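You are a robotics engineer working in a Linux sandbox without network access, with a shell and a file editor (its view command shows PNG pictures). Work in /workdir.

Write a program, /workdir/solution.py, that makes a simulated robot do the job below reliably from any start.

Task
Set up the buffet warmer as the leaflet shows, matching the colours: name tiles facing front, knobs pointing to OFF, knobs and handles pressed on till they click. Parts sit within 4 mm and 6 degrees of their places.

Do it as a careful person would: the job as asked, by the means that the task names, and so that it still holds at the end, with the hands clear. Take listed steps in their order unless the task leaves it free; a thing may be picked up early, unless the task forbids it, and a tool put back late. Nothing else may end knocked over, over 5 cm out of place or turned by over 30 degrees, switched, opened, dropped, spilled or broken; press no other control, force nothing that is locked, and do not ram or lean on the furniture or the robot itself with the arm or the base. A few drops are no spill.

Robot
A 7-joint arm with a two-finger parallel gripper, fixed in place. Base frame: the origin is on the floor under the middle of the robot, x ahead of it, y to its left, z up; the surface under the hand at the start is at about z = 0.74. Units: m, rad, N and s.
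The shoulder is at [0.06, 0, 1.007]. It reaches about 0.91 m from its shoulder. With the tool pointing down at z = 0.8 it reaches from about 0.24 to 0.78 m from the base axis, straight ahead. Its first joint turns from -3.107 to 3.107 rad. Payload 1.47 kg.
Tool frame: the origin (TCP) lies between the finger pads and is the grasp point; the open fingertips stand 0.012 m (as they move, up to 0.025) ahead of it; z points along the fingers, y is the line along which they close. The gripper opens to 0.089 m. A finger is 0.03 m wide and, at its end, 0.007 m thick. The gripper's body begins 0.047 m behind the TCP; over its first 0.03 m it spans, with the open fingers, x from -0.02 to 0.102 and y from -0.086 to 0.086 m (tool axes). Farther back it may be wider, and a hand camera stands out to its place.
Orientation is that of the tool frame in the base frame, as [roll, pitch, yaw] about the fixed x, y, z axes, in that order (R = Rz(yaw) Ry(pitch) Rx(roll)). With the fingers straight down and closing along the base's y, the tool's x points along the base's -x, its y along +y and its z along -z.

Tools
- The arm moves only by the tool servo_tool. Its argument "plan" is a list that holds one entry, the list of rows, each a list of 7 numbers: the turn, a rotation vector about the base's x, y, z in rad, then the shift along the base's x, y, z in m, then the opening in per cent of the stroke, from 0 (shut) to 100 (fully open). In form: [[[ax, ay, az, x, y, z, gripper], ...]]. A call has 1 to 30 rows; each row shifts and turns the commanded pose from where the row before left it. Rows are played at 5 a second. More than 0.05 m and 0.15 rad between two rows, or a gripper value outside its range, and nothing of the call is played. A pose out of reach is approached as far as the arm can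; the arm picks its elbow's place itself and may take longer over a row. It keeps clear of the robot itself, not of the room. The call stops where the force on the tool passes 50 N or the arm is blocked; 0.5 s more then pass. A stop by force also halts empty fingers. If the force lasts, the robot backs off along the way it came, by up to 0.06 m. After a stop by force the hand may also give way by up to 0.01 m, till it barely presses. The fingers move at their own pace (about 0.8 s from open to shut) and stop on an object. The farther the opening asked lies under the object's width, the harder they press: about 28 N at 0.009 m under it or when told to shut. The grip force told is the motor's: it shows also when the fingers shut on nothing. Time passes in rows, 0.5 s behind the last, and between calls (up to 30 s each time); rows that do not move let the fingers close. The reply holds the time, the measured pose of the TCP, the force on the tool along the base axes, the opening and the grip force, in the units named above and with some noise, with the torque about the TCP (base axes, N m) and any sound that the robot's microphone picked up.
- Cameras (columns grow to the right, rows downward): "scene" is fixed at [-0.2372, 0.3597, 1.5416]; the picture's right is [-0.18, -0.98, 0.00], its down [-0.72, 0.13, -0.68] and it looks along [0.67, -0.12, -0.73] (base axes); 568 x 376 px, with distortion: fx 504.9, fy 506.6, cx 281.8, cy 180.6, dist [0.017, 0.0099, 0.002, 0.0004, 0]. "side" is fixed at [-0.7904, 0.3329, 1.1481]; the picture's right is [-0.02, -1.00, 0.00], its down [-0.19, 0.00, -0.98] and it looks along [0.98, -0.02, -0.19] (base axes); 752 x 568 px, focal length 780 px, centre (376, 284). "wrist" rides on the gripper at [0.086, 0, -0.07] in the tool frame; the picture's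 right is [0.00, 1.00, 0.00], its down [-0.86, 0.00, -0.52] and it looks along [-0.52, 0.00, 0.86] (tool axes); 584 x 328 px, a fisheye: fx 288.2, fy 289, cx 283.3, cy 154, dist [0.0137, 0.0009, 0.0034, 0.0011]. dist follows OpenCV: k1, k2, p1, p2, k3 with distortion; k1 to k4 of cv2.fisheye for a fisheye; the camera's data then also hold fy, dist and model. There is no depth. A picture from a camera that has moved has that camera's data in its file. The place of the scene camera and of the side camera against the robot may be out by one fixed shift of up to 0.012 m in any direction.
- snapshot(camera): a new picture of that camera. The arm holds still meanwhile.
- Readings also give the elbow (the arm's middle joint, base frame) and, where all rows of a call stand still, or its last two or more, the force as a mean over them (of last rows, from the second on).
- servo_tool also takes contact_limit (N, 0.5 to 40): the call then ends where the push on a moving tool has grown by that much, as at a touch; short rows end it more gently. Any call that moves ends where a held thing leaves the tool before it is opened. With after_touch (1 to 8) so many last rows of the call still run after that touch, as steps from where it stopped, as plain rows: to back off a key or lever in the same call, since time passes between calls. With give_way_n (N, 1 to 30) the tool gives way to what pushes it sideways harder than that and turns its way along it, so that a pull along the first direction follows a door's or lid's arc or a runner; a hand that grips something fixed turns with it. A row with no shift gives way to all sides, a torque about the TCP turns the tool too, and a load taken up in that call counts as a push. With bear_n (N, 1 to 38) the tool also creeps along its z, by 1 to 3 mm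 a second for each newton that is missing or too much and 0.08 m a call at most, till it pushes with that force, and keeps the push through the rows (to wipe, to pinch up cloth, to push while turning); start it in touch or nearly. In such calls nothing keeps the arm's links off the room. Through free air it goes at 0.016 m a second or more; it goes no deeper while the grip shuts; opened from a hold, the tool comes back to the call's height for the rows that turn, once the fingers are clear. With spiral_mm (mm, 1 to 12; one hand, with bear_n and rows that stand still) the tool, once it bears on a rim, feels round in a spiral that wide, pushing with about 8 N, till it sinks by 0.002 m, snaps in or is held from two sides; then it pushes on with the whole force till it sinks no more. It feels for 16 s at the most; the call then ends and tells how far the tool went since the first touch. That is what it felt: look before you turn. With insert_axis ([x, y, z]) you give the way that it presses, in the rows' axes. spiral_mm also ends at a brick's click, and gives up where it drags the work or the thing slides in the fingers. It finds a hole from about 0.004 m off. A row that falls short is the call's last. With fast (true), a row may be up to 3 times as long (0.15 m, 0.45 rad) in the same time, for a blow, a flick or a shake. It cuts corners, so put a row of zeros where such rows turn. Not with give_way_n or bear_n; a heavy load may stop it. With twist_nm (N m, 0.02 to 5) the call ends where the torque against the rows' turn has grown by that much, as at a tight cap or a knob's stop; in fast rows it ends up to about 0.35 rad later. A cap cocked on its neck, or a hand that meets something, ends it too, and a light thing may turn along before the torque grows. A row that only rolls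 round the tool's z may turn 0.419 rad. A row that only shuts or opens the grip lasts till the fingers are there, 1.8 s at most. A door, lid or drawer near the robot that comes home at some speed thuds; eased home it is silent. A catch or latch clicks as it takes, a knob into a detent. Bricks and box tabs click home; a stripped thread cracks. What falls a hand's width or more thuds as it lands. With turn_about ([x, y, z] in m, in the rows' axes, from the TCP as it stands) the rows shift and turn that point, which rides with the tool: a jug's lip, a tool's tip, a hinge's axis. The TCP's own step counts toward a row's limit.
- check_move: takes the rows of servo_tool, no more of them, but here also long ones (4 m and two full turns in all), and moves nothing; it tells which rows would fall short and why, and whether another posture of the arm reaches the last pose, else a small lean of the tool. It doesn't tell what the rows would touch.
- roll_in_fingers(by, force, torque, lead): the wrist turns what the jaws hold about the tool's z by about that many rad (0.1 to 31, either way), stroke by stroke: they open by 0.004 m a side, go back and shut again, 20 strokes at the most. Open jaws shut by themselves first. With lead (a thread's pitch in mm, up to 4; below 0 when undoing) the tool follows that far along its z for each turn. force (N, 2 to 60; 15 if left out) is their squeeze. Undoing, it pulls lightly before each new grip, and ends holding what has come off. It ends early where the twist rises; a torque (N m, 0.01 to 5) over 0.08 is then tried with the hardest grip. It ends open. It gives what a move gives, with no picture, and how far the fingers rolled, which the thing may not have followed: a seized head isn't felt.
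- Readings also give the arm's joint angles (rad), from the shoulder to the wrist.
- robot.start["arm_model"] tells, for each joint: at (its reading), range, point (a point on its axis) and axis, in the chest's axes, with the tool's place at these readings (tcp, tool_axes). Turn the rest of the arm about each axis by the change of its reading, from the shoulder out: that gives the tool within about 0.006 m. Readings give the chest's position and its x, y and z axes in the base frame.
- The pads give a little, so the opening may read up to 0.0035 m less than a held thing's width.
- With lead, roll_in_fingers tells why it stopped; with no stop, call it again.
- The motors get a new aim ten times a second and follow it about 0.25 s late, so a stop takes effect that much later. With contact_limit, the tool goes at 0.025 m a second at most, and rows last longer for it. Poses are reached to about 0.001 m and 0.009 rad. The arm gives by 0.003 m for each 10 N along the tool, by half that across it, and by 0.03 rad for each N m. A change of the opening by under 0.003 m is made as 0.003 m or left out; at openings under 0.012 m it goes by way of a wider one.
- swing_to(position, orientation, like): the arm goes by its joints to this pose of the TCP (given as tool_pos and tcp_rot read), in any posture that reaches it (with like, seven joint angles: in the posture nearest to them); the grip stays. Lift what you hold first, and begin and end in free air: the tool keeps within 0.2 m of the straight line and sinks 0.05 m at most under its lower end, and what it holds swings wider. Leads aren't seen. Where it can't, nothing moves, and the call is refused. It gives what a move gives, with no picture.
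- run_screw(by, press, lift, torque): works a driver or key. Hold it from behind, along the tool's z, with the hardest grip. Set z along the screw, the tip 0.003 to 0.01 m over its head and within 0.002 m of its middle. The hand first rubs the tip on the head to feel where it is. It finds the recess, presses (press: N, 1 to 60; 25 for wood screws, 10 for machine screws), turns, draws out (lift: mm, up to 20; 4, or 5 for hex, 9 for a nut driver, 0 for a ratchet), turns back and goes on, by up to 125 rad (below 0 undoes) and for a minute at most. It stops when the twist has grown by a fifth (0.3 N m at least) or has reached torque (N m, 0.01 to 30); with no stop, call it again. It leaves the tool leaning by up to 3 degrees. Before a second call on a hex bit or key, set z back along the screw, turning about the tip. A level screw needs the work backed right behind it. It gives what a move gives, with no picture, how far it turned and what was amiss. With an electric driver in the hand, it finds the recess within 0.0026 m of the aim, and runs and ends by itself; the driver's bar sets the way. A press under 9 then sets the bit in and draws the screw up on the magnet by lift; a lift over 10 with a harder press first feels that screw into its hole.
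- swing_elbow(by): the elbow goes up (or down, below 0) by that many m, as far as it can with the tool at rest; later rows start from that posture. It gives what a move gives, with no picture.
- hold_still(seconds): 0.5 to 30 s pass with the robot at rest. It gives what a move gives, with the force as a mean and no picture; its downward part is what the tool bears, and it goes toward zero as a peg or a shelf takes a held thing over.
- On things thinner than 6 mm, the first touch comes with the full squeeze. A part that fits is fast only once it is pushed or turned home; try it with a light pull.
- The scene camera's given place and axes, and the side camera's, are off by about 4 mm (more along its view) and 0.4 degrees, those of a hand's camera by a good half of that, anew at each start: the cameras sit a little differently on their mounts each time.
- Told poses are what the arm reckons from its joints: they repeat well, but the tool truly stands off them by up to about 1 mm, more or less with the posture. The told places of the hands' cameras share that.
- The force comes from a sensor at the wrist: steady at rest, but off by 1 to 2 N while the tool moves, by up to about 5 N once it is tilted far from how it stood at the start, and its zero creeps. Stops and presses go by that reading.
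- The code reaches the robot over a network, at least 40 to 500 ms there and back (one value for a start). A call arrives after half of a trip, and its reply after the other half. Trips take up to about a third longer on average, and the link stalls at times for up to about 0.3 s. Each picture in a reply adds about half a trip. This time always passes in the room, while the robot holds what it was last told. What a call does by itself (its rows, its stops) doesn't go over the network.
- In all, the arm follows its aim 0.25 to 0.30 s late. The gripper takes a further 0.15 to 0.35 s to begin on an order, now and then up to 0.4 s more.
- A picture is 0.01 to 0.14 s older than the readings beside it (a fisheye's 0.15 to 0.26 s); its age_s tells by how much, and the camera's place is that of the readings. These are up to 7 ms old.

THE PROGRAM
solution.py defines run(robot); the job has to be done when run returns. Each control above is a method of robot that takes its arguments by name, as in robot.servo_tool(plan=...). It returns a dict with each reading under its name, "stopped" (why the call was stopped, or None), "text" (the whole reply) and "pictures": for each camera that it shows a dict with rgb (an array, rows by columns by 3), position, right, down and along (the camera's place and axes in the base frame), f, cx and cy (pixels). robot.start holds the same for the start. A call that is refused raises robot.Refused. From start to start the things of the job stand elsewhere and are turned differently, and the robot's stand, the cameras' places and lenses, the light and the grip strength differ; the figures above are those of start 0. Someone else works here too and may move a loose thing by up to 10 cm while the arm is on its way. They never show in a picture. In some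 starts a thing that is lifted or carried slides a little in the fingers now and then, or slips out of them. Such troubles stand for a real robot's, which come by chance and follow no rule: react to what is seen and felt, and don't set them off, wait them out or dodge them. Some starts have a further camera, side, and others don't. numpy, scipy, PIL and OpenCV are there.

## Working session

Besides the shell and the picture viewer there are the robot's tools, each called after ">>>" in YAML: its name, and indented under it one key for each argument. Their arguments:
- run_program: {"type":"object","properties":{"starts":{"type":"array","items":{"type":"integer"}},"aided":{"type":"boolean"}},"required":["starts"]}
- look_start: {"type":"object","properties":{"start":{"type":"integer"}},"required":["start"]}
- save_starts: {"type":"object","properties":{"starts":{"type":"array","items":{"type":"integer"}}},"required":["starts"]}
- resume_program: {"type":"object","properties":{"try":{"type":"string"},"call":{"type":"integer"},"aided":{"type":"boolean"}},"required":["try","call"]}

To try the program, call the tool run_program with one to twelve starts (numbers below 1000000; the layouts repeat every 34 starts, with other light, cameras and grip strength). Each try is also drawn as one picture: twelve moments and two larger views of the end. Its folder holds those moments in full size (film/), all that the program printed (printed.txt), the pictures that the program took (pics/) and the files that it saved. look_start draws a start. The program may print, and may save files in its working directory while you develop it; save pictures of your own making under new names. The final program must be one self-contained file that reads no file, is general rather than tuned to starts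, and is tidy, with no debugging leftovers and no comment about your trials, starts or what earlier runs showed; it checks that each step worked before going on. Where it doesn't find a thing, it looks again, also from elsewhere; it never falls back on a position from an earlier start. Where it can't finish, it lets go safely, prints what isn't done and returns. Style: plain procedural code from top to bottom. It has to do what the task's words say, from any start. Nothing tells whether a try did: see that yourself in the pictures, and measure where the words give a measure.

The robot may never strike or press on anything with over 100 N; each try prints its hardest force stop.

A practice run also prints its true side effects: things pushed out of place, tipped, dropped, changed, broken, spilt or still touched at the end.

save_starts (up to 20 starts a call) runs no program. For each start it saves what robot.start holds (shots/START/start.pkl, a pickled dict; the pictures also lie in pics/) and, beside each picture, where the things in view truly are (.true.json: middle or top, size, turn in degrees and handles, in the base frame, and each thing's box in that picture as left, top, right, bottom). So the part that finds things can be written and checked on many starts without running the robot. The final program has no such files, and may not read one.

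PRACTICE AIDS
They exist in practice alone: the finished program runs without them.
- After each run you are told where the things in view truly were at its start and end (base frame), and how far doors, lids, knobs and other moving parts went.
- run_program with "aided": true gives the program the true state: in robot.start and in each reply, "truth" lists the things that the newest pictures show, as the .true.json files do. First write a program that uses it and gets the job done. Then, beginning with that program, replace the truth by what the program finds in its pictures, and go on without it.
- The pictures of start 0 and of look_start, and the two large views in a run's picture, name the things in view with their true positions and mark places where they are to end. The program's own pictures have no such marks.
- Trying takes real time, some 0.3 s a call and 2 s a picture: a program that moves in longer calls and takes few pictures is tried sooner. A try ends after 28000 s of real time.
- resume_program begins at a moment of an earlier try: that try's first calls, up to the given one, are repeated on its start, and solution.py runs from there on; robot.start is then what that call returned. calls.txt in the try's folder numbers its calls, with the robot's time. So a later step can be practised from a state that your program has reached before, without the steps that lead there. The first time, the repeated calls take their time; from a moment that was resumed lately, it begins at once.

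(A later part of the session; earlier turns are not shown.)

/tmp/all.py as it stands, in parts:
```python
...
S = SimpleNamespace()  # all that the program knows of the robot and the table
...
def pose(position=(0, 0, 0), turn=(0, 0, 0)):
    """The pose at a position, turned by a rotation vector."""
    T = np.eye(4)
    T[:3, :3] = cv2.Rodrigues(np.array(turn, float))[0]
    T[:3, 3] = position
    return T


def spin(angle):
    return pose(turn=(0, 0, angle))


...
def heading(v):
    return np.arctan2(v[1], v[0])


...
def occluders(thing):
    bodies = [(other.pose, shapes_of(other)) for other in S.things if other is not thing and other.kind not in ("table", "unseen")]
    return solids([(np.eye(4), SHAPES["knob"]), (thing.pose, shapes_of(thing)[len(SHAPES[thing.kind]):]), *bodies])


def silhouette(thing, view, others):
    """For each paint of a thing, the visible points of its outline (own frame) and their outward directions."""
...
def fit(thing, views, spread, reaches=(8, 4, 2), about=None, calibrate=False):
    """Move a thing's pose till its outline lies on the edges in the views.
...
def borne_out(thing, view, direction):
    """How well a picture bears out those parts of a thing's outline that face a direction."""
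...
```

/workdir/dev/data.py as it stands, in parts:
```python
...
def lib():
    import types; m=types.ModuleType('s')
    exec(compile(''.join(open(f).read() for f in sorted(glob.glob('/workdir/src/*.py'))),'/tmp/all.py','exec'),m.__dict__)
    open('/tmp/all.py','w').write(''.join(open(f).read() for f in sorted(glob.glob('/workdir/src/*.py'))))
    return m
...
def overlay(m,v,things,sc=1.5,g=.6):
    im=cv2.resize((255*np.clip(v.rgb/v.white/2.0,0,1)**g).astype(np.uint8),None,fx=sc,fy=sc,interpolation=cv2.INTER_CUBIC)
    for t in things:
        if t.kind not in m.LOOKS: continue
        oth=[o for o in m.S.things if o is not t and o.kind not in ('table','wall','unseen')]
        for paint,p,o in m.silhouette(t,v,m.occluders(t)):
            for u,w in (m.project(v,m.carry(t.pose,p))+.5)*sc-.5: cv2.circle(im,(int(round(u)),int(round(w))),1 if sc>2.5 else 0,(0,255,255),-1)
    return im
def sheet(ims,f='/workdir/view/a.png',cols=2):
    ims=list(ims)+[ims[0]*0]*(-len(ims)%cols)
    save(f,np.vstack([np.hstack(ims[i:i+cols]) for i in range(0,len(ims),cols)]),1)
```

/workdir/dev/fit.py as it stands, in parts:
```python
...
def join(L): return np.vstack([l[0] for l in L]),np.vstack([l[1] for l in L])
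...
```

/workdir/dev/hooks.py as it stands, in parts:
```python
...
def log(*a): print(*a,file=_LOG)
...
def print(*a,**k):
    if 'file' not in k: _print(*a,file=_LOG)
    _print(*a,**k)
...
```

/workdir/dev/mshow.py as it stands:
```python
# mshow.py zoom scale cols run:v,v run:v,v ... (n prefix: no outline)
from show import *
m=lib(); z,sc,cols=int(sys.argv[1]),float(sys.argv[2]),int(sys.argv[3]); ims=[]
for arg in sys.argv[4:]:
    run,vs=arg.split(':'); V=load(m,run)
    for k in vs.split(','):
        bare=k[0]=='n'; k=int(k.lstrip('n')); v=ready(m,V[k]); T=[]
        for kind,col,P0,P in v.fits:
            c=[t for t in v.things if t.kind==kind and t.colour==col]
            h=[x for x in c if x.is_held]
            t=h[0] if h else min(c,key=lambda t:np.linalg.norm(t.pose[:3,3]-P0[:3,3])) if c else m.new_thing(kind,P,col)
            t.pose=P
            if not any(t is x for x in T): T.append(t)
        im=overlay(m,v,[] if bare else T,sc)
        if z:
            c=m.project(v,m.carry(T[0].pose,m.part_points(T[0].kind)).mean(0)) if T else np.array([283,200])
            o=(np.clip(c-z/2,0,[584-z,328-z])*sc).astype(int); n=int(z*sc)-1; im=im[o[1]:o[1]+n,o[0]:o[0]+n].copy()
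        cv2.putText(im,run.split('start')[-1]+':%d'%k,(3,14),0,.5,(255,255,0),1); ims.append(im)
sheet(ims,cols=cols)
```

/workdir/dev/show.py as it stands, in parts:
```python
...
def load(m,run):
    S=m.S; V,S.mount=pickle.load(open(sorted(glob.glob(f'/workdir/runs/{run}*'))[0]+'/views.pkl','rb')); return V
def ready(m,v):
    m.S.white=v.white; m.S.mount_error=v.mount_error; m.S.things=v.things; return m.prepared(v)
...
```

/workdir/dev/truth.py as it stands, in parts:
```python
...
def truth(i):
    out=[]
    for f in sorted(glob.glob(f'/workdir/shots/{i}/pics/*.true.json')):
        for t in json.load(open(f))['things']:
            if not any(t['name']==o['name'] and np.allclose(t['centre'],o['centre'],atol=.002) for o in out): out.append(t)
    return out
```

View /workdir/view/a.png

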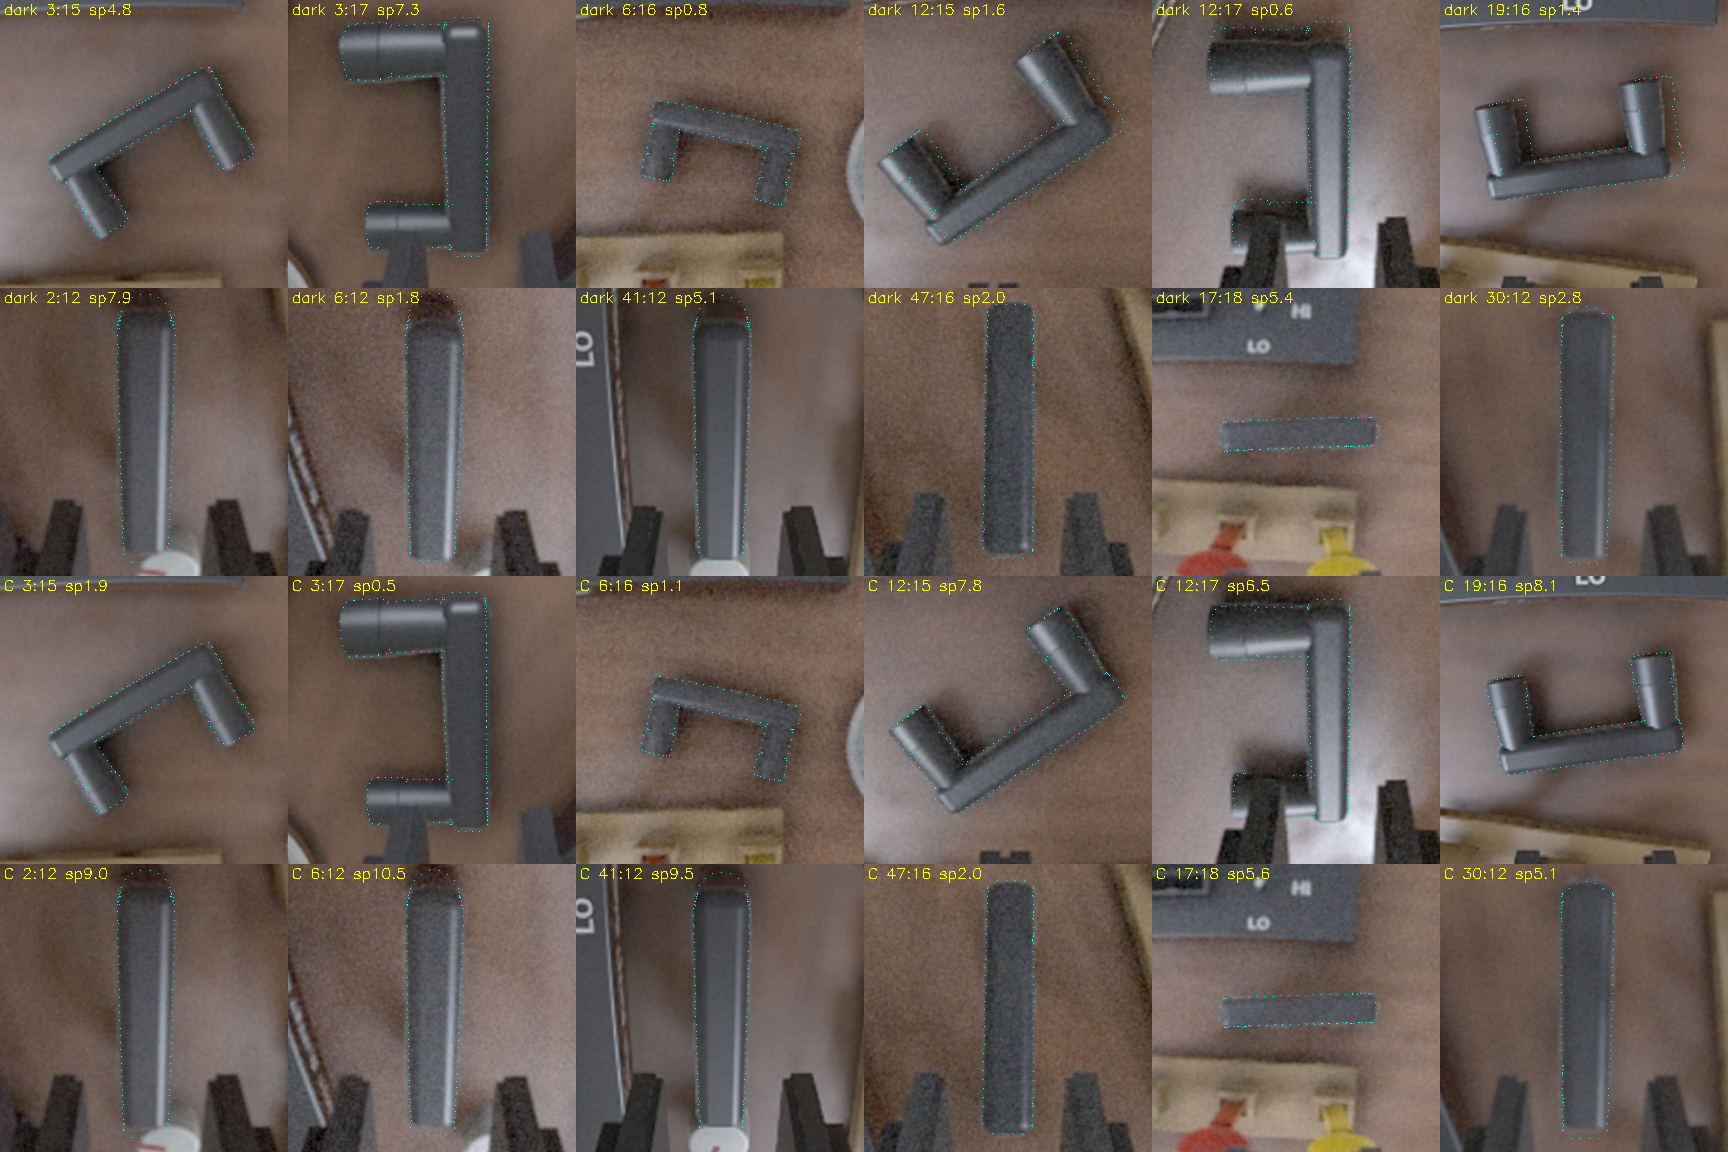

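```bash
cd /workdir; show(){ awk -v k="$2" -v n="$3" '/TAKE/{on=($3==k); if(on)c++; on=on&&(n==0||c==n)} on' runs/015_start$1/log.txt | cut -c1-170; }; show 41 tile 0 | head -44; echo; show 27 tile 0 | head -75
```

```text
t743 TAKE tile yellow cost 2.8 w44 grip z [-0.   0.2 -1. ] x [-0.   1.   0.2] at [ -26.7 -255.2   12. ] r[ 0.  0. -3.] [ 0.3 -0.2 -0.   2.6  0.1  0.6 -0.6]
    v56 fit tile 0.58 d [0.1 0.6 0. ] t [0. 0. 2.] [ -26.6 -254.6   12. ] r[ 0.   0.  -0.9]
      shows 0.62
    t760 play {} asked [0. 0. 0.] went [0.3 0.  0.4] F [ 0.4 -0.3 -0.1] gap 44.5 |  
    v57 fit tile 0.13 d [ 0.1 -0.   0.1] t [ 0.  0. -0.] in hand
      slid [0.1 0.  6.1]
      TRUE in hand-est [-0.1  1.2 -5.7] yaw 6.0 tilt 0
    v57 fit warmer 0.82 d [0.5 0.5 0. ] t [ 0.   0.  -0.1] [0. 0. 0.] r[0. 0. 0.]
      above 6.4 F [ 0.1 -0.5  0.2] off [0.1 0. ]
      above 6.5 F [ 0.3 -0.3  0.4] off [ 0.3 -0.1]
      above 6.4 F [ 0.1 -0.2  0.1] off [-0.2  0.2]
      above 6.5 F [ 0.2 -0.2 -0.3] off [0.7 0.6]
      above 6.3 F [ 0.2  0.1 -0.3] off [ 0.2 -0. ]
      above 6.2 F [ 0.  -0.4 -0.4] off [0.1 0.1]
      above 6.4 F [0.3 0.  0. ] off [ 0.4 -0. ]
      above 6.4 F [ 0.1 -0.4  0.1] off [-0.1  0.5]
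      above 6.3 F [ 0.   0.  -0.2] off [0.9 0.1]
      above 6.3 F [0.3 0.  0. ] off [-0.1  0.4]
      above 6.5 F [0.2 0.  0. ] off [-0.  -0.4]
      above 6.5 F [ 0.2 -0.3  0.3] off [ 0.2 -0.5]
      above 6.5 F [ 0.3 -0.4 -0.3] off [0.2 0.3]
      above 6.3 F [ 0.4 -0.4  0.1] off [0.1 0.3]
      above 6.4 F [ 0.  -0.3  0.3] off [-0.1  0.6]
      above 6.3 F [ 0.3 -0.3  0.3] off [0.1 0.3]
      above 6.5 F [ 0.2 -0.6  0.3] off [-0.   0.2]
      above 6.7 F [ 0.5 -0.3  0.3] off [0.  0.2]
      above 6.5 F [0.  0.2 0.1] off [0.5 0.6]
      above 6.4 F [ 0.3 -0.1  0.3] off [0.4 0.1]
      above 6.5 F [ 0.4 -0.3 -0.1] off [ 0.4 -0.1]
yellow tile: it does not go into its seat
    v58 fit tile 0.16 d [ 0.   0.  -0.3] t [-0.  0.  0.] in hand
      slid [0.  0.  5.7]
      TRUE in hand-est [ 0.1  0.3 -5.5] yaw 6.1 tilt 1
    v58 fit warmer 0.83 d [0.7 0.6 0. ] t [ 0.   0.  -0.1] [0. 0. 0.] r[ 0.  0. -0.]
      above 6.5 F [ 0.3  0.3 -0.7] off [-0.3 -0.1]
      above 6.8 F [ 0.1 -0.5  0. ] off [0.5 0.3]
      above 4.1 F [ 0.6  0.2 -0.3] off [0.4 0.4]
      above 6.7 F [ 0.4 -0.1 -0.2] off [ 0.5 -0.3]
      above 6.7 F [ 0.3 -0.2  0.1] off [ 0.3 -0. ]
      above 5.4 F [ 0.1 -0.2 -0.5] off [-0.   0.8]
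      above 5.3 F [ 0.1 -0.5 -0.5] off [-0.9  0.2]
      above 3.7 F [ 0.3 -0.1 -0.1] off [ 0.1 -0.7]
      above 5.0 F [1.5 0.8 0.3] off [0.8 1. ]
      above 6.8 F [ 0.2 -0.1 -0.5] off [-0.1  0.3]

t855 TAKE tile yellow cost 4.7 w6 grip z [ 0.3 -0.  -0.9] x [ 0.9 -0.   0.3] at [  45.8 -274.3   12. ] r[0.  0.  2.8] [ 0.9 -0.4  0.1  2.8 -0.4  0.9  2. ]
    v70 fit tile 0.63 d [ 0.  -0.4  0. ] t [ 0.   0.  -0.1] [  45.8 -274.7   12. ] r[0.  0.  2.8]
      shows 0.33
    t877 play {} asked [0. 0. 0.] went [0. 0. 0.] F [ 0.8 -0.2 -0.1] gap 6.1 |  
    v71 fit tile 0.03 d [-0.1  0.  -0.3] t [ 0. -0. -0.] in hand
      slid [-0.1  0.  11.7]
      TRUE in hand-est [  0.2   0.3 -12.6] yaw 0.6 tilt 1
    v71 fit warmer 0.64 d [ 0.2  0.4 -0.1] t [0. 0. 0.] [0. 0. 0.] r[ 0.  0. -0.]
      above 0.5 F [0.8 0.1 0.2] off [ 0.2 -0.3]
      above 0.3 F [ 0.8 -0.1  0.3] off [0.3 1. ]
      above 0.1 F [0.9 0.  0.4] off [0.3 0.2]
      above 0.5 F [ 1.1 -0.2  0.5] off [0.  0.1]
      above 0.2 F [0.9 0.1 0.3] off [-0.5 -0. ]
      above 0.4 F [1.1 0.  0.1] off [-0.6 -0. ]
      above -2.2 F [ 1.7 -0.1  0. ] off [ 0.6 -0.7]
      above 0.3 F [ 0.8 -0.1  0.1] off [0.1 0.5]
      above 0.1 F [ 0.8 -0.1 -0.1] off [ 0.3 -0.6]
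      above 0.2 F [1.  0.  0.2] off [0.  0.6]
      above 0.3 F [0.9 0.  0.3] off [-0.1 -0.1]
      above 0.3 F [0.7 0.1 0. ] off [ 0.1 -0. ]
      above 0.5 F [ 0.9 -0.1  0.3] off [-0.2 -0.3]
      above 0.4 F [0.8 0.  0.3] off [-0.5 -0.1]
      above 0.5 F [1.  0.  0.3] off [-0.4 -0. ]
      above -10.8 F [1.8 1.3 0. ] off [0.4 0.2]
    t982 play {'bear_n': 5, 'insert_axis': [0, 0, -1]} asked [0. 0. 0.] went [ 0.2  0.3 -1. ] F [ 1.  -0.9  5. ] gap 6.1 |  
    t984 NEWPOS yellow name tile [288. 453. 794.] tilt 0 yaw -47.0 tool [291.7 449.6 821.7] was []
    v72 SITS tile yellow True 0.35 [-0.1  0.3  0.1] [-0.  -0.1  0.2]
      TRUE placed-est [0.2 0.6 0. ] yaw 0.1 tilt 0
    v73 fit tile 0.75 d [1.  0.5 0. ] t [ 0.   0.  -0.3] [-103.6 -282.3   12. ] r[0. 0. 4.]
      shows 0.80
t992 TAKE tile red cost 0.9 w6 grip z [ 0.3  0.  -0.9] x [-0.9  0.  -0.3] at [-103.6 -282.3   12. ] r[0. 0. 4.] [ 1.4 -0.2  0.1  2.5 -0.3  1.  -0.8]
    v74 fit tile 0.81 d [-0.   0.6  0. ] t [ 0.   0.  -1.3] [-103.7 -281.7   12. ] r[0.  0.  2.7]
      shows 0.56
    t1014 play {} asked [0. 0. 0.] went [ 0.  -0.1 -0.1] F [ 0.8  0.1 -0.1] gap 6.1 |  
    v75 fit tile 0.53 d [-0.2  0.  -0.1] t [ 0. -0.  0.] in hand
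      slid [-0.2  0.  -0.1]
      TRUE in hand-est [ 0.8  0.5 -0.1] yaw 0.1 tilt 0
    v75 fit warmer 0.47 d [0.3 1.1 0.1] t [ 0.  0. -0.] [0. 0. 0.] r[ 0.  0. -0.]
      above 1.0 F [0.8 0.1 0.4] off [0.1 0.5]
    t1031 play {'bear_n': 5, 'insert_axis': [0, 0, -1]} asked [0. 0. 0.] went [ 0.1  0.1 -0.1] F [ 0.1 -0.1  3.6] gap 6.1 |  
    t1033 NEWPOS red name tile [374. 362. 794.] tilt 0 yaw -47.0 tool [370.4 365.9 823.3] was []
    v76 SITS tile red True 0.76 [-0.1  0.4 -0.1] [-0.4 -0.   0.3]
      TRUE placed-est [0.4 1.7 0. ] yaw 0.1 tilt 0
    swing refused [ 1.1  0.1 -0.   1.9 -0.3  1.3 -1.1] [ 2.2 -0.2  0.8  3.1  2.5 -1.3  0.2]
    swing refused [ 1.4 -0.   0.5  2.4  0.9  0.2 -0.6] [ 1.7 -0.1  0.4  2.5  1.1 -0.  -0.4]
    swing refused [ 1.3 -0.2  0.5  2.3  0.7  0.4 -0.4] [ 2.2 -0.5  0.7  3.   2.5 -1.4 -0.1]
    swing refused [ 1.3 -0.2  0.5  2.3  0.7  0.4 -0.4] [ 1.5 -0.2  0.5  2.4  0.9  0.2 -0.3]
    v77 fit tile 0.80 d [1.3 0.6 0. ] t [ 0.  0. -0.] [ -28.  -278.2   12. ] r[0.  0.  2.2]
      shows 0.88
t1060 TAKE tile green cost 1.3 w6 grip z [ 0.3  0.  -0.9] x [-0.9  0.  -0.3] at [ -28.  -278.2   12. ] r[0.  0.  2.2] [ 1.2 -0.3  0.1  2.7 -0.4  1.  -0.9]
    v78 fit tile 0.84 d [0. 0. 0.] t [0.  0.  0.4] [ -28.  -278.2   12. ] r[0.  0.  2.6]
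      shows 0.59
    t1081 play {} asked [0. 0. 0.] went [ 0.   0.  -0.1] F [ 1.   0.1 -0.1] gap 6.1 |  
    v79 fit tile 0.76 d [0. 0. 0.] t [0. 0. 0.] in hand
      slid [0. 0. 1.]
      TRUE in hand-est [ 1.6 -0.7 -1.2] yaw 0.1 tilt 0
    v79 fit warmer 0.63 d [0.3 0.8 0.1] t [ 0.  0. -0.] [0. 0. 0.] r[ 0.  0. -0.]
      above 8.6 F [ 2.1 -1.5  1. ] off [ 1.1 -0.2]
      above 11.4 F [1.  0.2 0.3] off [-0.1  0.6]
      above 5.7 F [ 1.9  0.  -0.4] off [ 0.6 -0.5]
    t1110 play {'bear_n': 5, 'insert_axis': [0, 0, -1]} asked [0. 0. 0.] went [ 0.3  0.  -6.2] F [ 2.  -3.4  4.4] gap 6.1 |  
    t1112 NEWPOS green name tile [458. 270. 794.] tilt 0 yaw -47.0 tool [455.7 273.2 823. ] was []
    v80 SITS tile green True 0.80 [-0.1  0.2 -0.2] [-0.7  0.   0.1]
      TRUE placed-est [-0.1  0.6  0. ] yaw 0.1 tilt 0
    v81 fit spoon 0.66 d [ 1.5 -0.6  0. ] t [0.  0.  0.4] [ 232.2 -283.3   12. ] r[ 0.   0.  -5.6]
      shows 0.80
```

```bash
cd /workdir/dev; python mshow.py 200 2.2 4 015_start41:n56,56,n57,57 015_start27:n70,70,n71,71,n75,75,n79,79; cd ..; show(){ awk -v k="$2" -v n="$3" '/TAKE/{on=($3==k); if(on)c++; on=on&&(n==0||c==n)} on' runs/015_start$1/log.txt | cut -c1-170; }; show 41 tile 0 | grep -v above | tail -n +12 | head -50
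```

```text
      TRUE in hand-est [ 0.1  0.3 -5.5] yaw 6.1 tilt 1
    v58 fit warmer 0.83 d [0.7 0.6 0. ] t [ 0.   0.  -0.1] [0. 0. 0.] r[ 0.  0. -0.]
yellow tile: it does not go into its seat
    v59 fit tile 0.48 d [-0.2 -0.  -0.1] t [-0.  -0.2  0. ] in hand
      slid [-0.2 -0.  -0.1]
      TRUE in hand-est [-0.1  0.1  0.5] yaw 2.1 tilt 1
yellow tile: it does not go into its seat
    v60 fit tile 0.52 d [-0.2 -0.  -0.3] t [-0.  -0.2  0. ] in hand
      slid [-0.2 -0.  -0.3]
      TRUE in hand-est [-0.4 -0.1  1.1] yaw 2.2 tilt 0
yellow tile: it does not go into its seat
    v61 fit tile 0.69 d [-0.3  0.  -0. ] t [ 0.  -0.3 -0. ] in hand
      slid [-0.3 -0.  -0. ]
      TRUE in hand-est [-0.4 -0.5  0.6] yaw 1.5 tilt 0
    v62 fit tile 0.90 d [0.  0.8 0. ] t [0.  0.  1.4] [ -24.9 -255.    12.2] r[ 0.1 -0.   0.5]
      shows 0.83
t1244 TAKE tile yellow cost 3.2 w6 grip z [ 0.  0. -1.] x [-1.  0. -0.] at [ -24.9 -255.    12.2] r[ 0.1 -0.   0.5] [ 0.3 -0.1  0.   2.5  0.   0.8 -2.1]
    v63 fit tile 0.91 d [0. 0. 0.] t [-0.   0.   0.3] [ -24.9 -255.    12.2] r[ 0.1 -0.   0.8]
      shows 0.64
    t1262 play {} asked [0. 0. 0.] went [ 0.  -0.1 -0.1] F [ 0.6  0.4 -0.5] gap 6.1 |  
    v64 fit tile 0.74 d [0.3 0.  0.5] t [0.  0.1 0. ] in hand
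      slid [0.3 0.  3.5]
      TRUE in hand-est [-0.  -0.6 -0.4] yaw 0.1 tilt 2
    v64 fit warmer 0.66 d [-0.2  1.1  0. ] t [ 0.  0. -0.] [-0.  0.  0.] r[0. 0. 0.]
    t1275 play {'bear_n': 5, 'insert_axis': [0, 0, -1]} asked [0. 0. 0.] went [-0.1  0.3 -0.3] F [-0.2 -2.   4.6] gap 6.1 |  
    t1277 NEWPOS yellow name tile [459. 316. 794.] tilt 0 yaw -44.0 tool [452.  323.8 829. ] was []
    v65 SITS tile yellow True 0.95 [-0.   0.3  0.2] [-0.6 -0.  -0.4]
      TRUE placed-est [0.8 0.4 0. ] yaw 0.2 tilt 0
red tile: there is no place to look from
red tile: there is no place to look from
red tile: there is no place to look from
red tile: there is no place to look from
red tile: there is no place to look from
    v69 SITS crock yellow True 0.20 [ 0.5 -2.5 -0.1] [ 2.   0.4 -0. ]
    v69 SITS crock red True 0.19 [-1.8 -1.1  0.2] [ 0.9 -1.4 -0. ]
    v69 SITS crock green True 0.20 [-1.6 -0.  -0.6] [ 0.  -1.5 -0. ]
    v69 SITS lid None True 0.61 [ 1.4  1.  -0. ] [-0.3 -0.1 -0. ]
    v69 SITS lid None True 0.58 [ 1.8 -0.2  0.2] [-0.3  0.2 -0. ]
    v69 SITS lid None True 0.56 [1.4 1.5 0.1] [-0.4 -0.2 -0. ]
    v69 SITS tile yellow True 0.43 [0.  0.7 0.2] [-0.3 -0.2 -0.1]
    v69 SITS handle None True 0.54 [ 1.   0.4 -0.1] [-0.3  0.4 -0.1]
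    v69 SITS handle None True 0.79 [ 0.7  0.4 -0.5] [-0.1 -0.1 -0.1]
    v69 SITS knob None True 0.57 [0.7 0.2 0.8] [ 0.1 -0.2 -0. ]
    v69 SITS knob None True 0.57 [0.8 0.2 0.9] [-0.1  0.2 -0. ]
    v69 SITS knob None True 0.55 [0.4 0.2 0.6] [ 0.3 -0.  -0. ]
[]
```

View /workdir/view/a.png

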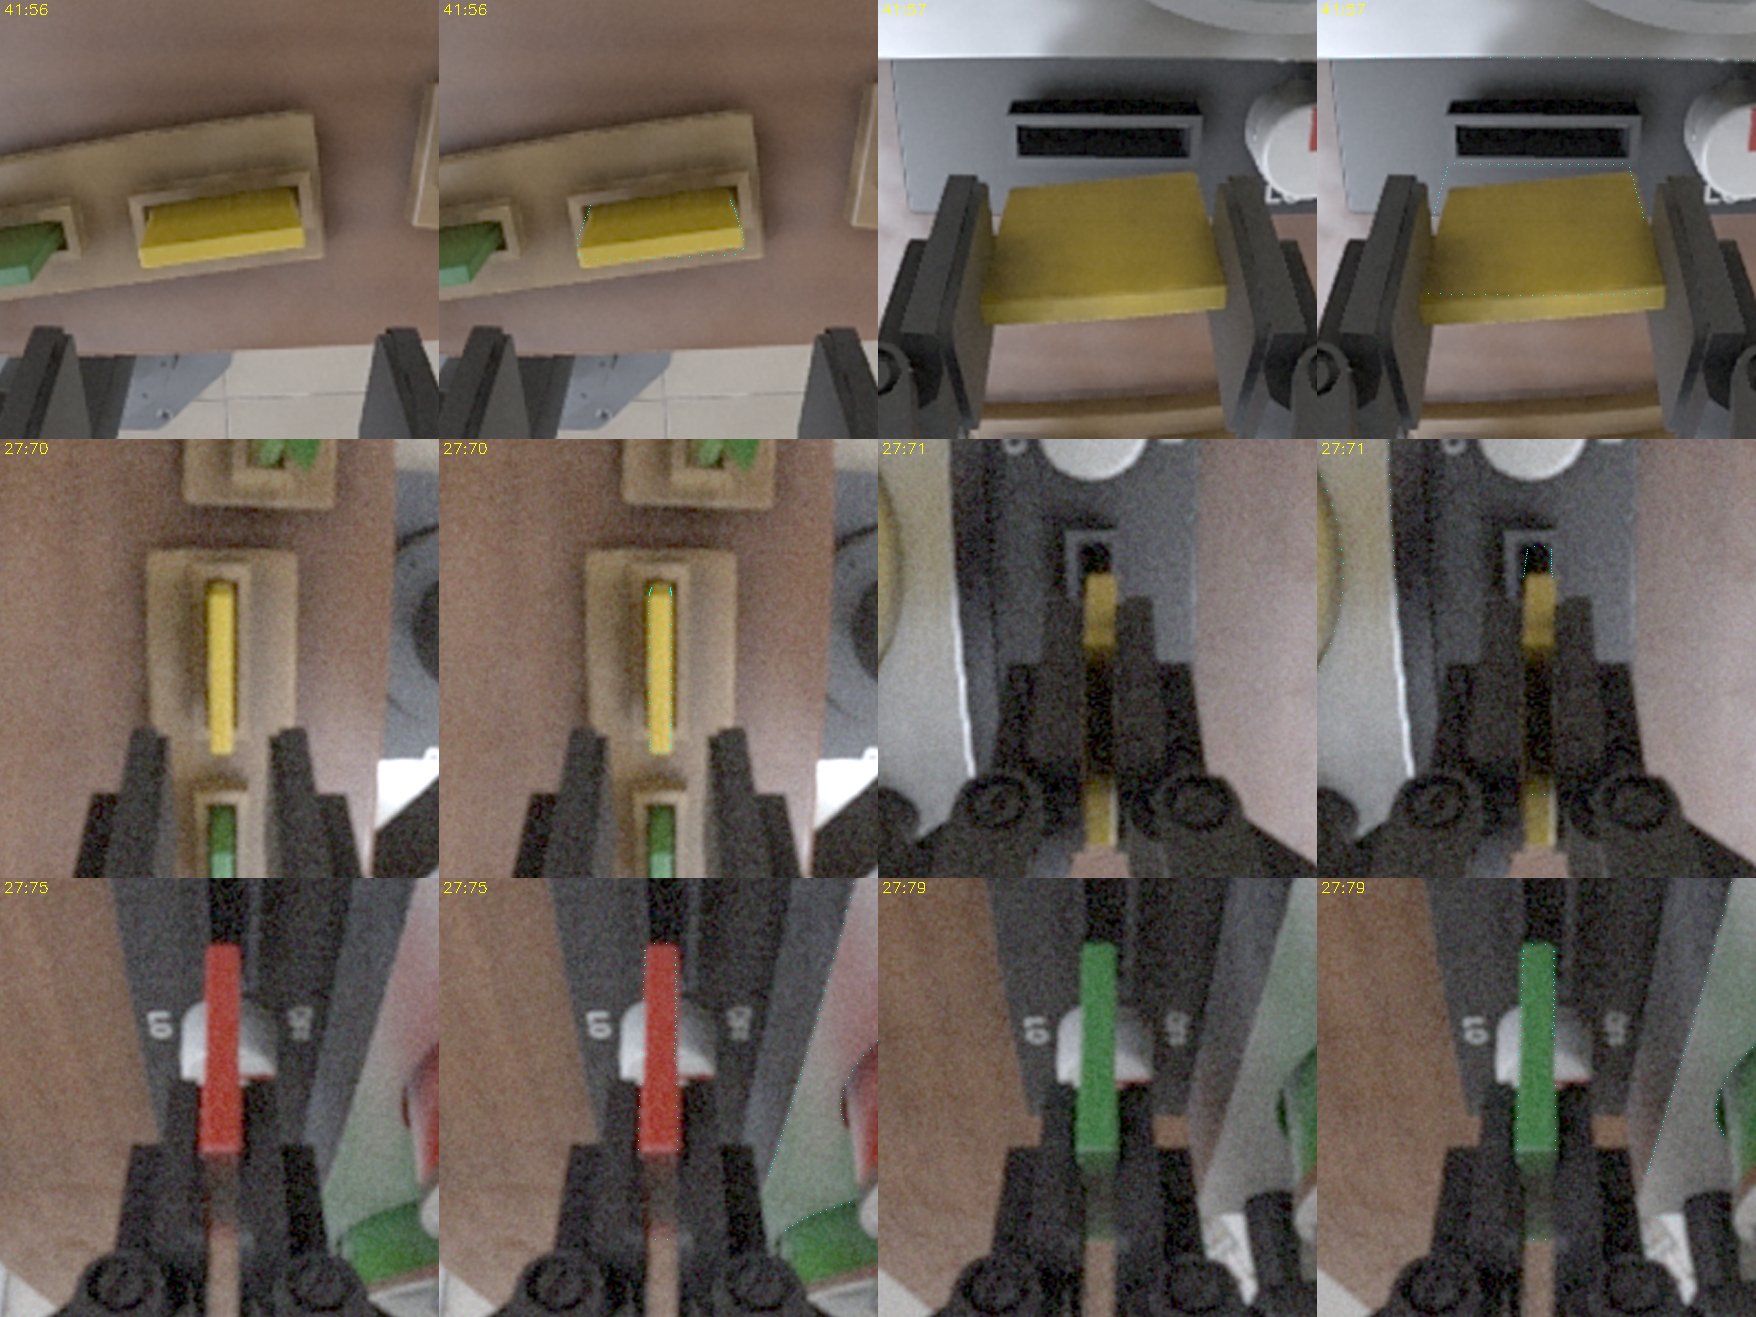

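```bash
cd /workdir/dev; cat > t34.py <<'E'
from show import *
m=lib(); S=m.S
V=load(m,'015_start27'); v=ready(m,V[71]); t=[x for x in v.things if x.is_held][0]; S.tool=v.tool; G=v.held[1]
for sl in np.arange(-.002,.016,.002):
    t.pose=v.tool@m.pose((0,0,sl))@G
    n=sum(len(p) for _,p,o in m.silhouette(t,v,m.occluders(t)))
    print('%.0f %.2f'%(sl*1e3,m.borne_out(t,v,v.tool[:3,2])),n)
t.pose=v.tool@G
ims=[overlay(m,v,[t],3)[400:984,600:1150],cv2.resize(np.repeat((255*v.paint['yellow']).astype('u1')[...,None],3,2),None,fx=3,fy=3)[400:984,600:1150]]
V=load(m,'015_start41')
for k in(55,56):
    v=ready(m,V[k]); kind,col,P0,P=v.fits[0]; t=[x for x in v.things if x.kind=='tile' and x.colour=='yellow'][0]; t.pose=P
    print(np.degrees(m.heading(P0[:,0])),np.degrees(m.heading(P[:,0])))
    if k==55: ims+=[overlay(m,v,[t],3)[100:684,600:1150],cv2.resize(np.repeat((255*v.paint['yellow']).astype('u1')[...,None],3,2),None,fx=3,fy=3)[100:684,600:1150]]
    for d in(-.15,-.08,0,.08,.15):
        t.pose=P0@m.spin(d); s=m.fit(t,[v],(.004,.004,0,0,0,.04),(12,6,3,2)); a=np.degrees(m.heading(t.pose[:,0]))
        t.pose=P0@m.spin(d); s2=m.fit(t,[v],(.004,.004,0,0,0,.15),(12,6,3,2)); print(k,d,'%.2f %.1f | %.2f %.1f'%(s,a,s2,np.degrees(m.heading(t.pose[:,0]))))
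print([(x['name'],x['yaw']) for x in truth(7) if 'tile' in x['name']])
sheet(ims,cols=4)
E
python t34.py
```

```text
-2 0.19 6
0 0.21 8
2 0.13 12
4 0.10 16
6 0.10 21
8 0.15 24
10 0.10 28
12 0.27 32
14 0.15 37
-47.364387345583744 -47.1401478943742
55 -0.15 0.46 -55.3 | 0.77 -39.5
55 -0.08 0.61 -51.5 | 0.79 -39.4
55 0 0.65 -47.1 | 0.81 -39.2
55 0.08 0.80 -41.4 | 0.86 -39.1
55 0.15 0.86 -39.0 | 0.86 -39.1
-47.1401478943742 -45.090396061598234
56 -0.15 0.38 -55.8 | 0.81 -39.7
56 -0.08 0.42 -51.6 | 0.83 -39.3
56 0 0.56 -47.0 | 0.86 -39.1
56 0.08 0.81 -40.6 | 0.86 -39.0
56 0.15 0.86 -38.8 | 0.86 -38.9
[('yellow name tile', -39.0), ('red name tile', -39.0), ('green name tile', -39.0)]
```

View /workdir/view/a.png

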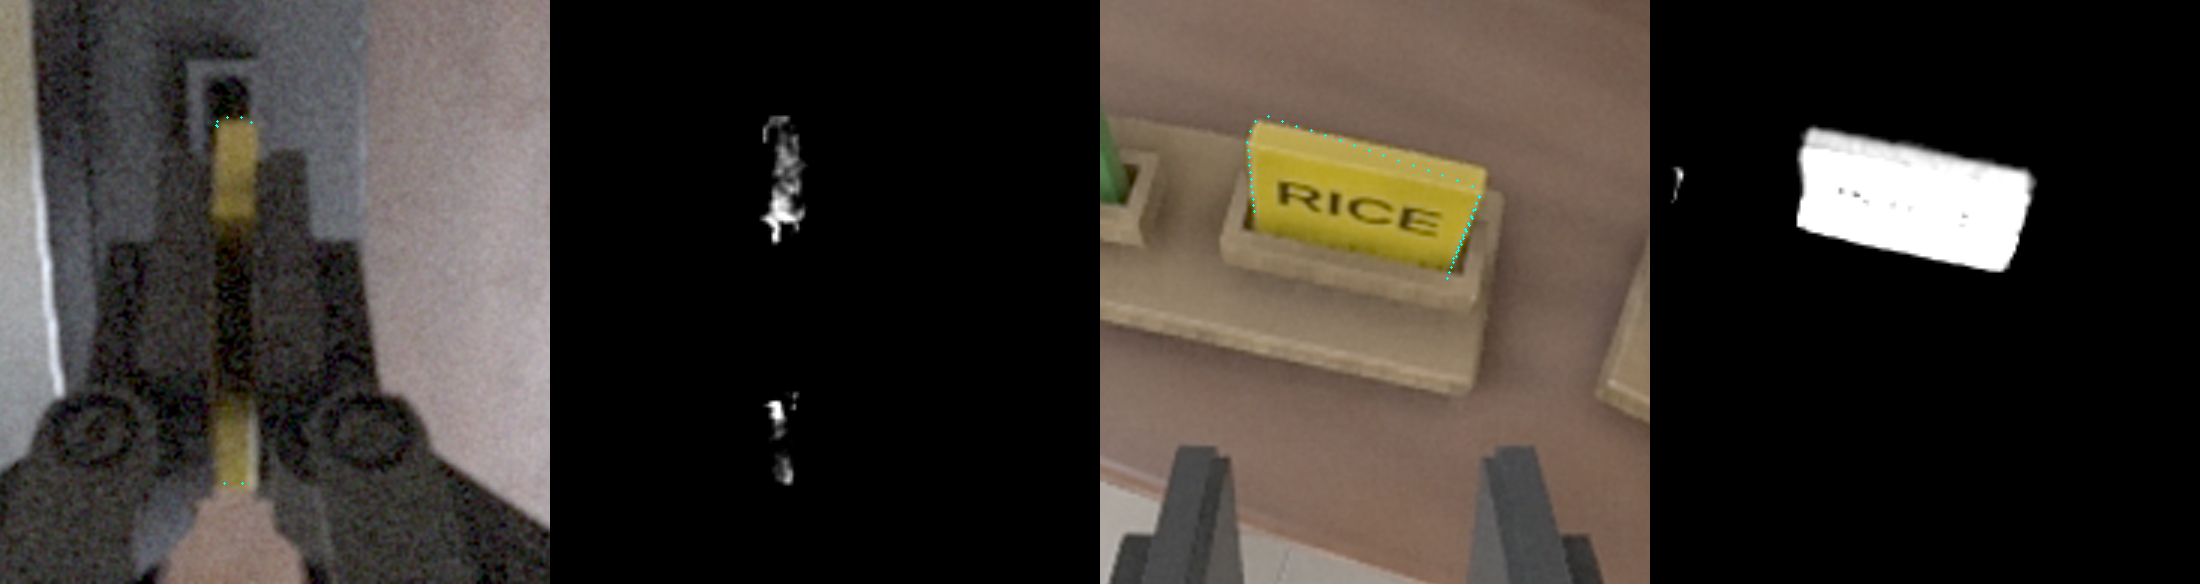

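```bash
cd /workdir; cat > dev/inhand.py <<'E'
import sys,glob,re,collections
for f in sorted(sum((glob.glob(f'/workdir/runs/{a}*/log.txt') for a in sys.argv[1:]),[])):
    s=f.split('start')[1].split('/')[0]; L=open(f).read().split('\n'); out=[]
    for i,l in enumerate(L):
        if 'TRUE in hand' in l:
            a=re.match(r'\s+v(\d+) fit (\w+) ([\d.]+)',L[i-2]) or re.match(r'\s+v(\d+) fit (\w+) ([\d.]+)',L[i-3]); sl=[float(x) for x in re.findall(r'-?[\d.]+',L[i-1])][-1]
            x=[float(x) for x in re.findall(r'-?\d+\.?\d*',l)]
            bad=max(map(abs,x[:3]))>2 or (a[2] in('knob','tile','spoon') and abs(x[3])>2.5)
            if bad or sl>2: out.append('%s v%s %s sl%.0f e%s y%.0f t%.0f%s'%(a[2],a[1],a[3],sl,[round(y,1) for y in x[:3]],x[3],x[4],' !' if bad else ''))
    print(s,sum('TRUE in hand' in l for l in L),' | '.join(out))
E
python dev/inhand.py 015; grep -h "TRUE placed" -B1 runs/015_start*/log.txt | grep -A1 -E "SITS (knob|spoon)" | grep TRUE | cut -c20- | paste -sd' ' | fold -w 230
```

```text
12 0 
15 9 
17 0 
19 0 
2 3 
20 12 
27 15 tile v71 0.03 sl12 e[0.2, 0.3, -12.6] y1 t1 ! | spoon v83 0.80 sl-0 e[-1.0, 0.0, 0.7] y6 t1 ! | spoon v87 0.82 sl1 e[-0.2, -0.2, 0.1] y7 t0 ! | spoon v91 0.83 sl-0 e[-0.2, 0.4, -0.0] y4 t0 !
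3 0 
30 10 knob v25 0.25 sl2 e[0.6, -0.6, -2.7] y1 t0 !
41 15 knob v21 0.48 sl-2 e[-0.8, 0.6, 2.1] y0 t0 ! | crock v41 0.58 sl2 e[-1.5, 1.3, 1.3] y-59 t0 | tile v57 0.13 sl6 e[-0.1, 1.2, -5.7] y6 t0 ! | tile v58 0.16 sl6 e[0.1, 0.3, -5.5] y6 t1 ! | tile v64 0.74 sl4 e[-0.0, -0.6, -0.4] y0 t2
47 2 
6 0 
st [0.4 1.1 0. ] yaw -0.5 tilt 0 st [0.6 0.8 0. ] yaw 3.5 tilt 0 st [0.1 1.3 0. ] yaw 0.5 tilt 0 st [-0.1  0.1  0. ] yaw -0.2 tilt 0 st [0.8 0.2 0. ] yaw 2.8 tilt 0 st [0.  0.1 0. ] yaw -0.3 tilt 0 st [-0.3  0.   0. ] yaw 1.7 tilt
 0 st [0.1 0.6 0. ] yaw 0.7 tilt 0 st [0.5 0.6 0. ] yaw 1.1 tilt 0 st [0.  0.9 0. ] yaw 1.1 tilt 0 st [0.3 0.5 0. ] yaw 5.1 tilt 0 st [-0.5  1.  -0. ] yaw 0.1 tilt 0 st [ 0.4  1.3 -0. ] yaw 6.1 tilt 0 st [ 1.4  1.7 -0. ] yaw 3.1 t
ilt 0 st [1.6 0.6 0. ] yaw -1.1 tilt 0 st [1.3 0.9 0. ] yaw 0.9 tilt 0 st [1.6 0.5 0. ] yaw -2.1 tilt 0 st [1.1 0.3 0. ] yaw 2.2 tilt 0 st [ 0.6 -0.1  0. ] yaw 1.2 tilt 0 st [0.8 0.2 0. ] yaw -2.8 tilt 0 st [ 1.2 -0.3  0. ] yaw -0
.3 tilt 0
```

```bash
cd /workdir; show(){ awk -v k="$2" -v n="$3" '/TAKE/{on=($3==k); if(on)c++; on=on&&(n==0||c==n)} on' runs/015_start$1/log.txt | cut -c1-150 | sed 's/insert_axis.*asked \[0. 0. 0.\]//' ; }; show 27 knob 0 | grep -v shows; echo; show 30 knob 2 | head -42;  echo; show 41 knob 1
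```

```text
t276 TAKE knob None cost 1.4 w30 grip z [ 0.  -0.3 -1. ] x [-0.   1.  -0.3] at [ -13.3 -195.8    0. ] r[ 0.   0.  35.6] [ 0.9  0.1 -0.   2.3 -0.1  1. 
    v29 fit knob 0.70 d [0.6 0.1 0. ] t [0. 0. 0.] [ -12.7 -195.7    0. ] r[ 0.   0.  35.6]
    t294 play {} asked [0. 0. 0.] went [-0.1 -0.1  0.1] F [0.2 0.3 0. ] gap 30.0 |  
    v30 fit knob 0.53 d [-0.1  0.   0.2] t [0. 0. 0.] in hand
      slid [-0.1  0.  -1.8]
      TRUE in hand-est [ 0.2 -0.5  0.7] yaw 1.3 tilt 0
    v30 fit warmer 0.79 d [0.7 0.3 0.1] t [ 0.  0. -0.] [0. 0. 0.] r[ 0.  0. -0.]
      above 2.8 F [0.3 0.3 0.5] off [0.5 0.6]
    t315 play {'bear_n': 17, ' went [-0.3 -0.4 -1.3] F [-3.8 -4.5 16.2] gap 30.0 |  heard: snap
    t319 NEWPOS white heat knob [327. 411. 782.] tilt 0 yaw -46.0 tool [329.8 412.3 805.3] was [array([210., 374., 750.]), array([264., 347., 750.]), 
    v31 SITS knob None True 0.58 [-0.3 -0.3  0.2] [ 0.2 -0.2 -0. ]
      TRUE placed-est [0.5 0.6 0. ] yaw 1.1 tilt 0
    v32 fit knob 0.68 d [0.6 0.2 0. ] t [0. 0. 0.] [ -90.7 -184.6    0. ] r[  0.    0.  -43.4]
t332 TAKE knob None cost 1.4 w30 grip z [ 0.  -0.3 -1. ] x [-0.   1.  -0.3] at [ -90.7 -184.6    0. ] r[  0.    0.  -41.2] [0.9 0.1 0.  2.3 0.2 0.9 0.
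    v33 fit knob 0.50 d [-0.1 -0.   0. ] t [0. 0. 0.] [ -90.8 -184.6    0. ] r[  0.    0.  -41.2]
    t351 play {} asked [0. 0. 0.] went [0.1 0.  0.2] F [0.2 0.4 0.2] gap 30.0 |  
    v34 fit knob 0.55 d [-0.  -0.   0.4] t [-0.  0.  0.] in hand
      slid [-0.  -0.  -1.6]
      TRUE in hand-est [ 0.  -0.8  0.7] yaw 0.3 tilt 0
    v34 fit warmer 0.82 d [0.6 0.3 0.2] t [ 0.  0. -0.] [-0.  0.  0.] r[ 0.  0. -0.]
      above 3.0 F [0.2 0.5 0.6] off [0.8 1. ]
    t373 play {'bear_n': 17, ' went [-0.1 -0.4 -2.3] F [-3.8 -3.3 15.1] gap 30.0 |  heard: snap
    t376 NEWPOS white heat knob [412. 320. 782.] tilt 0 yaw -46.0 tool [414.4 321.3 804.4] was [array([309., 283., 750.]), array([327., 411., 782.])]
    v35 SITS knob None True 0.63 [-0.3 -0.3  0.2] [ 0.4 -0.5  0. ]
      TRUE placed-est [0.  0.9 0. ] yaw 1.1 tilt 0
    v36 fit knob 0.81 d [ 1.  -0.3  0. ] t [0. 0. 0.] [-146.8 -205.5    0. ] r[ 0.   0.  28.7]
t383 TAKE knob None cost 3.2 w30 grip z [-0. -0. -1.] x [ 0.9  0.5 -0. ] at [-146.8 -205.5    0. ] r[ 0.  0. 27.] [ 1.2 -0.  -0.   2.5 -0.   0.7  1. ]
    v37 fit knob 0.66 d [-0.3  0.   0. ] t [0. 0. 0.] [-147.1 -205.4    0. ] r[ 0.  0. 27.]
    t405 play {} asked [0. 0. 0.] went [-0.5 -0.3  0.2] F [0.4 0.3 0.3] gap 29.6 |  
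    v38 fit knob 0.24 d [ 0.2 -0.   0.6] t [-0.  0.  0.] in hand
      slid [ 0.2 -0.   0.6]
      TRUE in hand-est [ 1.4  0.1 -0.2] yaw 1.0 tilt 0
    v38 fit warmer 0.77 d [ 0.2  0.3 -0.2] t [ 0.  0. -0.] [-0.  0.  0.] r[0. 0. 0.]
      above 2.3 F [-0.5  0.2  0.3] off [0.2 0.4]
    t425 play {'bear_n': 17, ' went [ 0.5 -0.1 -1.6] F [-7.2 -3.4 15.6] gap 29.2 |  
    t427 play {'bear_n': 21, ' went [ 0.2 -0.2 -3.5] F [-8.6 -3.8 19.6] gap 29.6 |  heard: snap
    t430 NEWPOS white heat knob [497. 228. 782.] tilt 0 yaw -42.0 tool [496.1 226.  796.9] was [array([412., 320., 782.])]
    v39 SITS knob None True 0.45 [-0.4  0.2  0.2] [ 0.1 -0.1  0. ]
      TRUE placed-est [0.3 0.5 0. ] yaw 5.1 tilt 0
    v40 fit crock 0.60 d [-2.5 -2.7  0. ] t [0. 0. 0.] [-290.  -120.6    0. ] r[0. 0. 2.]

t288 TAKE knob None cost 1.5 w30 grip z [-0.1  0.3 -0.9] x [ 0.2 -0.9 -0.3] at [-157.3 -231.     0. ] r[  0.    0.  121.9] [0.5 0.4 0.  1.8 0.2 1.2 0.
    v24 fit knob 0.52 d [0.1 0.3 0. ] t [0. 0. 0.] [-157.2 -230.7    0. ] r[  0.    0.  121.9]
      shows 0.46
    t305 play {} asked [0. 0. 0.] went [-0.4  0.2  0.2] F [-0.2  0.2  0.3] gap 29.6 |  
    v25 fit knob 0.25 d [ 0.1 -0.   0.2] t [0. 0. 0.] in hand
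      slid [ 0.1 -0.   2.2]
      TRUE in hand-est [ 0.6 -0.6 -2.7] yaw 0.9 tilt 0
    v25 fit warmer 0.51 d [ 0.1 -2.2 -0.3] t [ 0.  0. -0.] [-0.  0.  0.] r[ 0.  0. -0.]
      above 9.6 F [-0.4  0.3  0.6] off [-0.   0.1]
      above 9.4 F [-0.4  0.1  0.8] off [ 0.3 -0. ]
      above 9.7 F [-0.4  0.   0.5] off [-0.4  0.1]
      above 9.5 F [-0.4  0.1  0.5] off [-0.2 -0.1]
      above 9.5 F [-0.3  0.1  0.7] off [ 0.6 -0.5]
      above 9.8 F [-0.3  0.1  0.4] off [ 0.3 -0.1]
      above 9.6 F [-0.3  0.1  0.5] off [0.1 0.2]
      above 9.6 F [-0.4  0.   0.5] off [-0.1 -0.3]
      above 9.6 F [-0.2  0.2  0.4] off [0.3 0.7]
      above 8.8 F [1.9 0.5 0.8] off [0.6 0.5]
      above 9.5 F [-0.4  0.1  0.7] off [ 0.2 -0.1]
      above 9.6 F [0.  0.2 0.3] off [ 0.8 -0.3]
      above 9.6 F [-0.5  0.3  0.6] off [-0.2  0.4]
      above 9.3 F [-0.2  0.2  0.1] off [ 0.3 -0.3]
      above 9.4 F [0.  0.4 0.8] off [0.7 0.5]
      above 9.5 F [-0.3  0.1  0.4] off [0.5 0.1]
      above 9.6 F [-0.4 -0.1  0.7] off [ 0.7 -0. ]
      above 9.5 F [-0.4  0.   0.8] off [0.  0.2]
      above 9.5 F [-0.3 -0.1  0.6] off [-0.3 -0.2]
      above 9.5 F [-0.2  0.1  0.9] off [ 0.3 -0. ]
      above 0.3 F [-0.5  0.4  0.6] off [0.8 1. ]
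    t427 play {'bear_n': 17, ' went [-0.3  0.1 -1.6] F [-8.1 -1.6 15.8] gap 29.9 |  heard: snap
    t430 NEWPOS white heat knob [647. 261. 782.] tilt 0 yaw -41.0 tool [645.2 257.6 803.4] was [array([554., 344., 782.])]
    v26 SITS knob None True 0.51 [0.4 1.  1.2] [-0.2  0.   0. ]
      TRUE placed-est [1.3 0.9 0. ] yaw 0.9 tilt 0
    v27 fit knob 0.62 d [ 0.4 -0.1  0. ] t [0. 0. 0.] [ -91.5 -191.     0. ] r[ 0.   0.  88.6]
      shows 0.77

t247 TAKE knob None cost 1.5 w30 grip z [-0.  -0.2 -1. ] x [ 0.3  1.  -0.2] at [-148.1 -170.6    0. ] r[  0.    0.  -52.9] [0.5 0.2 0.  2.2 0.2 0.9 0.
    v20 fit knob 0.45 d [ 0.  -0.2  0. ] t [0. 0. 0.] [-148.1 -170.7    0. ] r[  0.    0.  -52.9]
      shows 0.37
    t265 play {} asked [0. 0. 0.] went [0.1 0.  0.3] F [ 0.4 -0.4 -0.2] gap 29.6 |  
    v21 fit knob 0.48 d [-0.2 -0.  -0.4] t [-0.   0.3  0. ] in hand
      slid [-0.2 -0.  -2.4]
      TRUE in hand-est [-0.8  0.6  2.1] yaw 0.2 tilt 0
    v21 fit warmer 0.70 d [0.8 0.1 0.1] t [ 0.  0. -0.] [0. 0. 0.] r[ 0.  0. -0.]
      above 13.0 F [ 0.4 -0.5  0.6] off [-0.5  0.1]
      above 12.9 F [ 0.6 -0.6  0.1] off [ 0.2 -0.1]
      above 12.9 F [-0.3 -0.2  0. ] off [0.1 0.1]
      above 12.9 F [0.3 0.  0.4] off [0.1 0.3]
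      above 13.0 F [ 0.6 -0.3 -0.3] off [0.3 0.2]
      above 12.7 F [ 0.3 -0.3  0. ] off [0.3 0.4]
      above 3.5 F [ 0.5 -0.7  0.4] off [-0.   0.5]
    t316 play {'bear_n': 17, ' went [ 0.1  0.2 -0.5] F [-5.  -3.3 16. ] gap 29.6 |  
    t318 play {'bear_n': 21, ' went [ 0.3  0.1 -3.8] F [-7.4 -4.9 21.6] gap 29.6 |  heard: snap
    t321 NEWPOS white heat knob [500. 276. 782.] tilt 0 yaw -42.0 tool [503.3 278.5 799.8] was [array([369., 300., 750.]), array([408., 259., 750.]), 
    v22 SITS knob None True 0.55 [ 0.  -0.5 -0. ] [ 0.8 -0.3 -0. ]
      TRUE placed-est [1.1 0.3 0. ] yaw 2.2 tilt 0
    v23 fit knob 0.65 d [1.3 0.5 0. ] t [0. 0. 0.] [ -82.9 -166.2    0. ] r[ 0.   0.  68.4]
      shows 0.70
```

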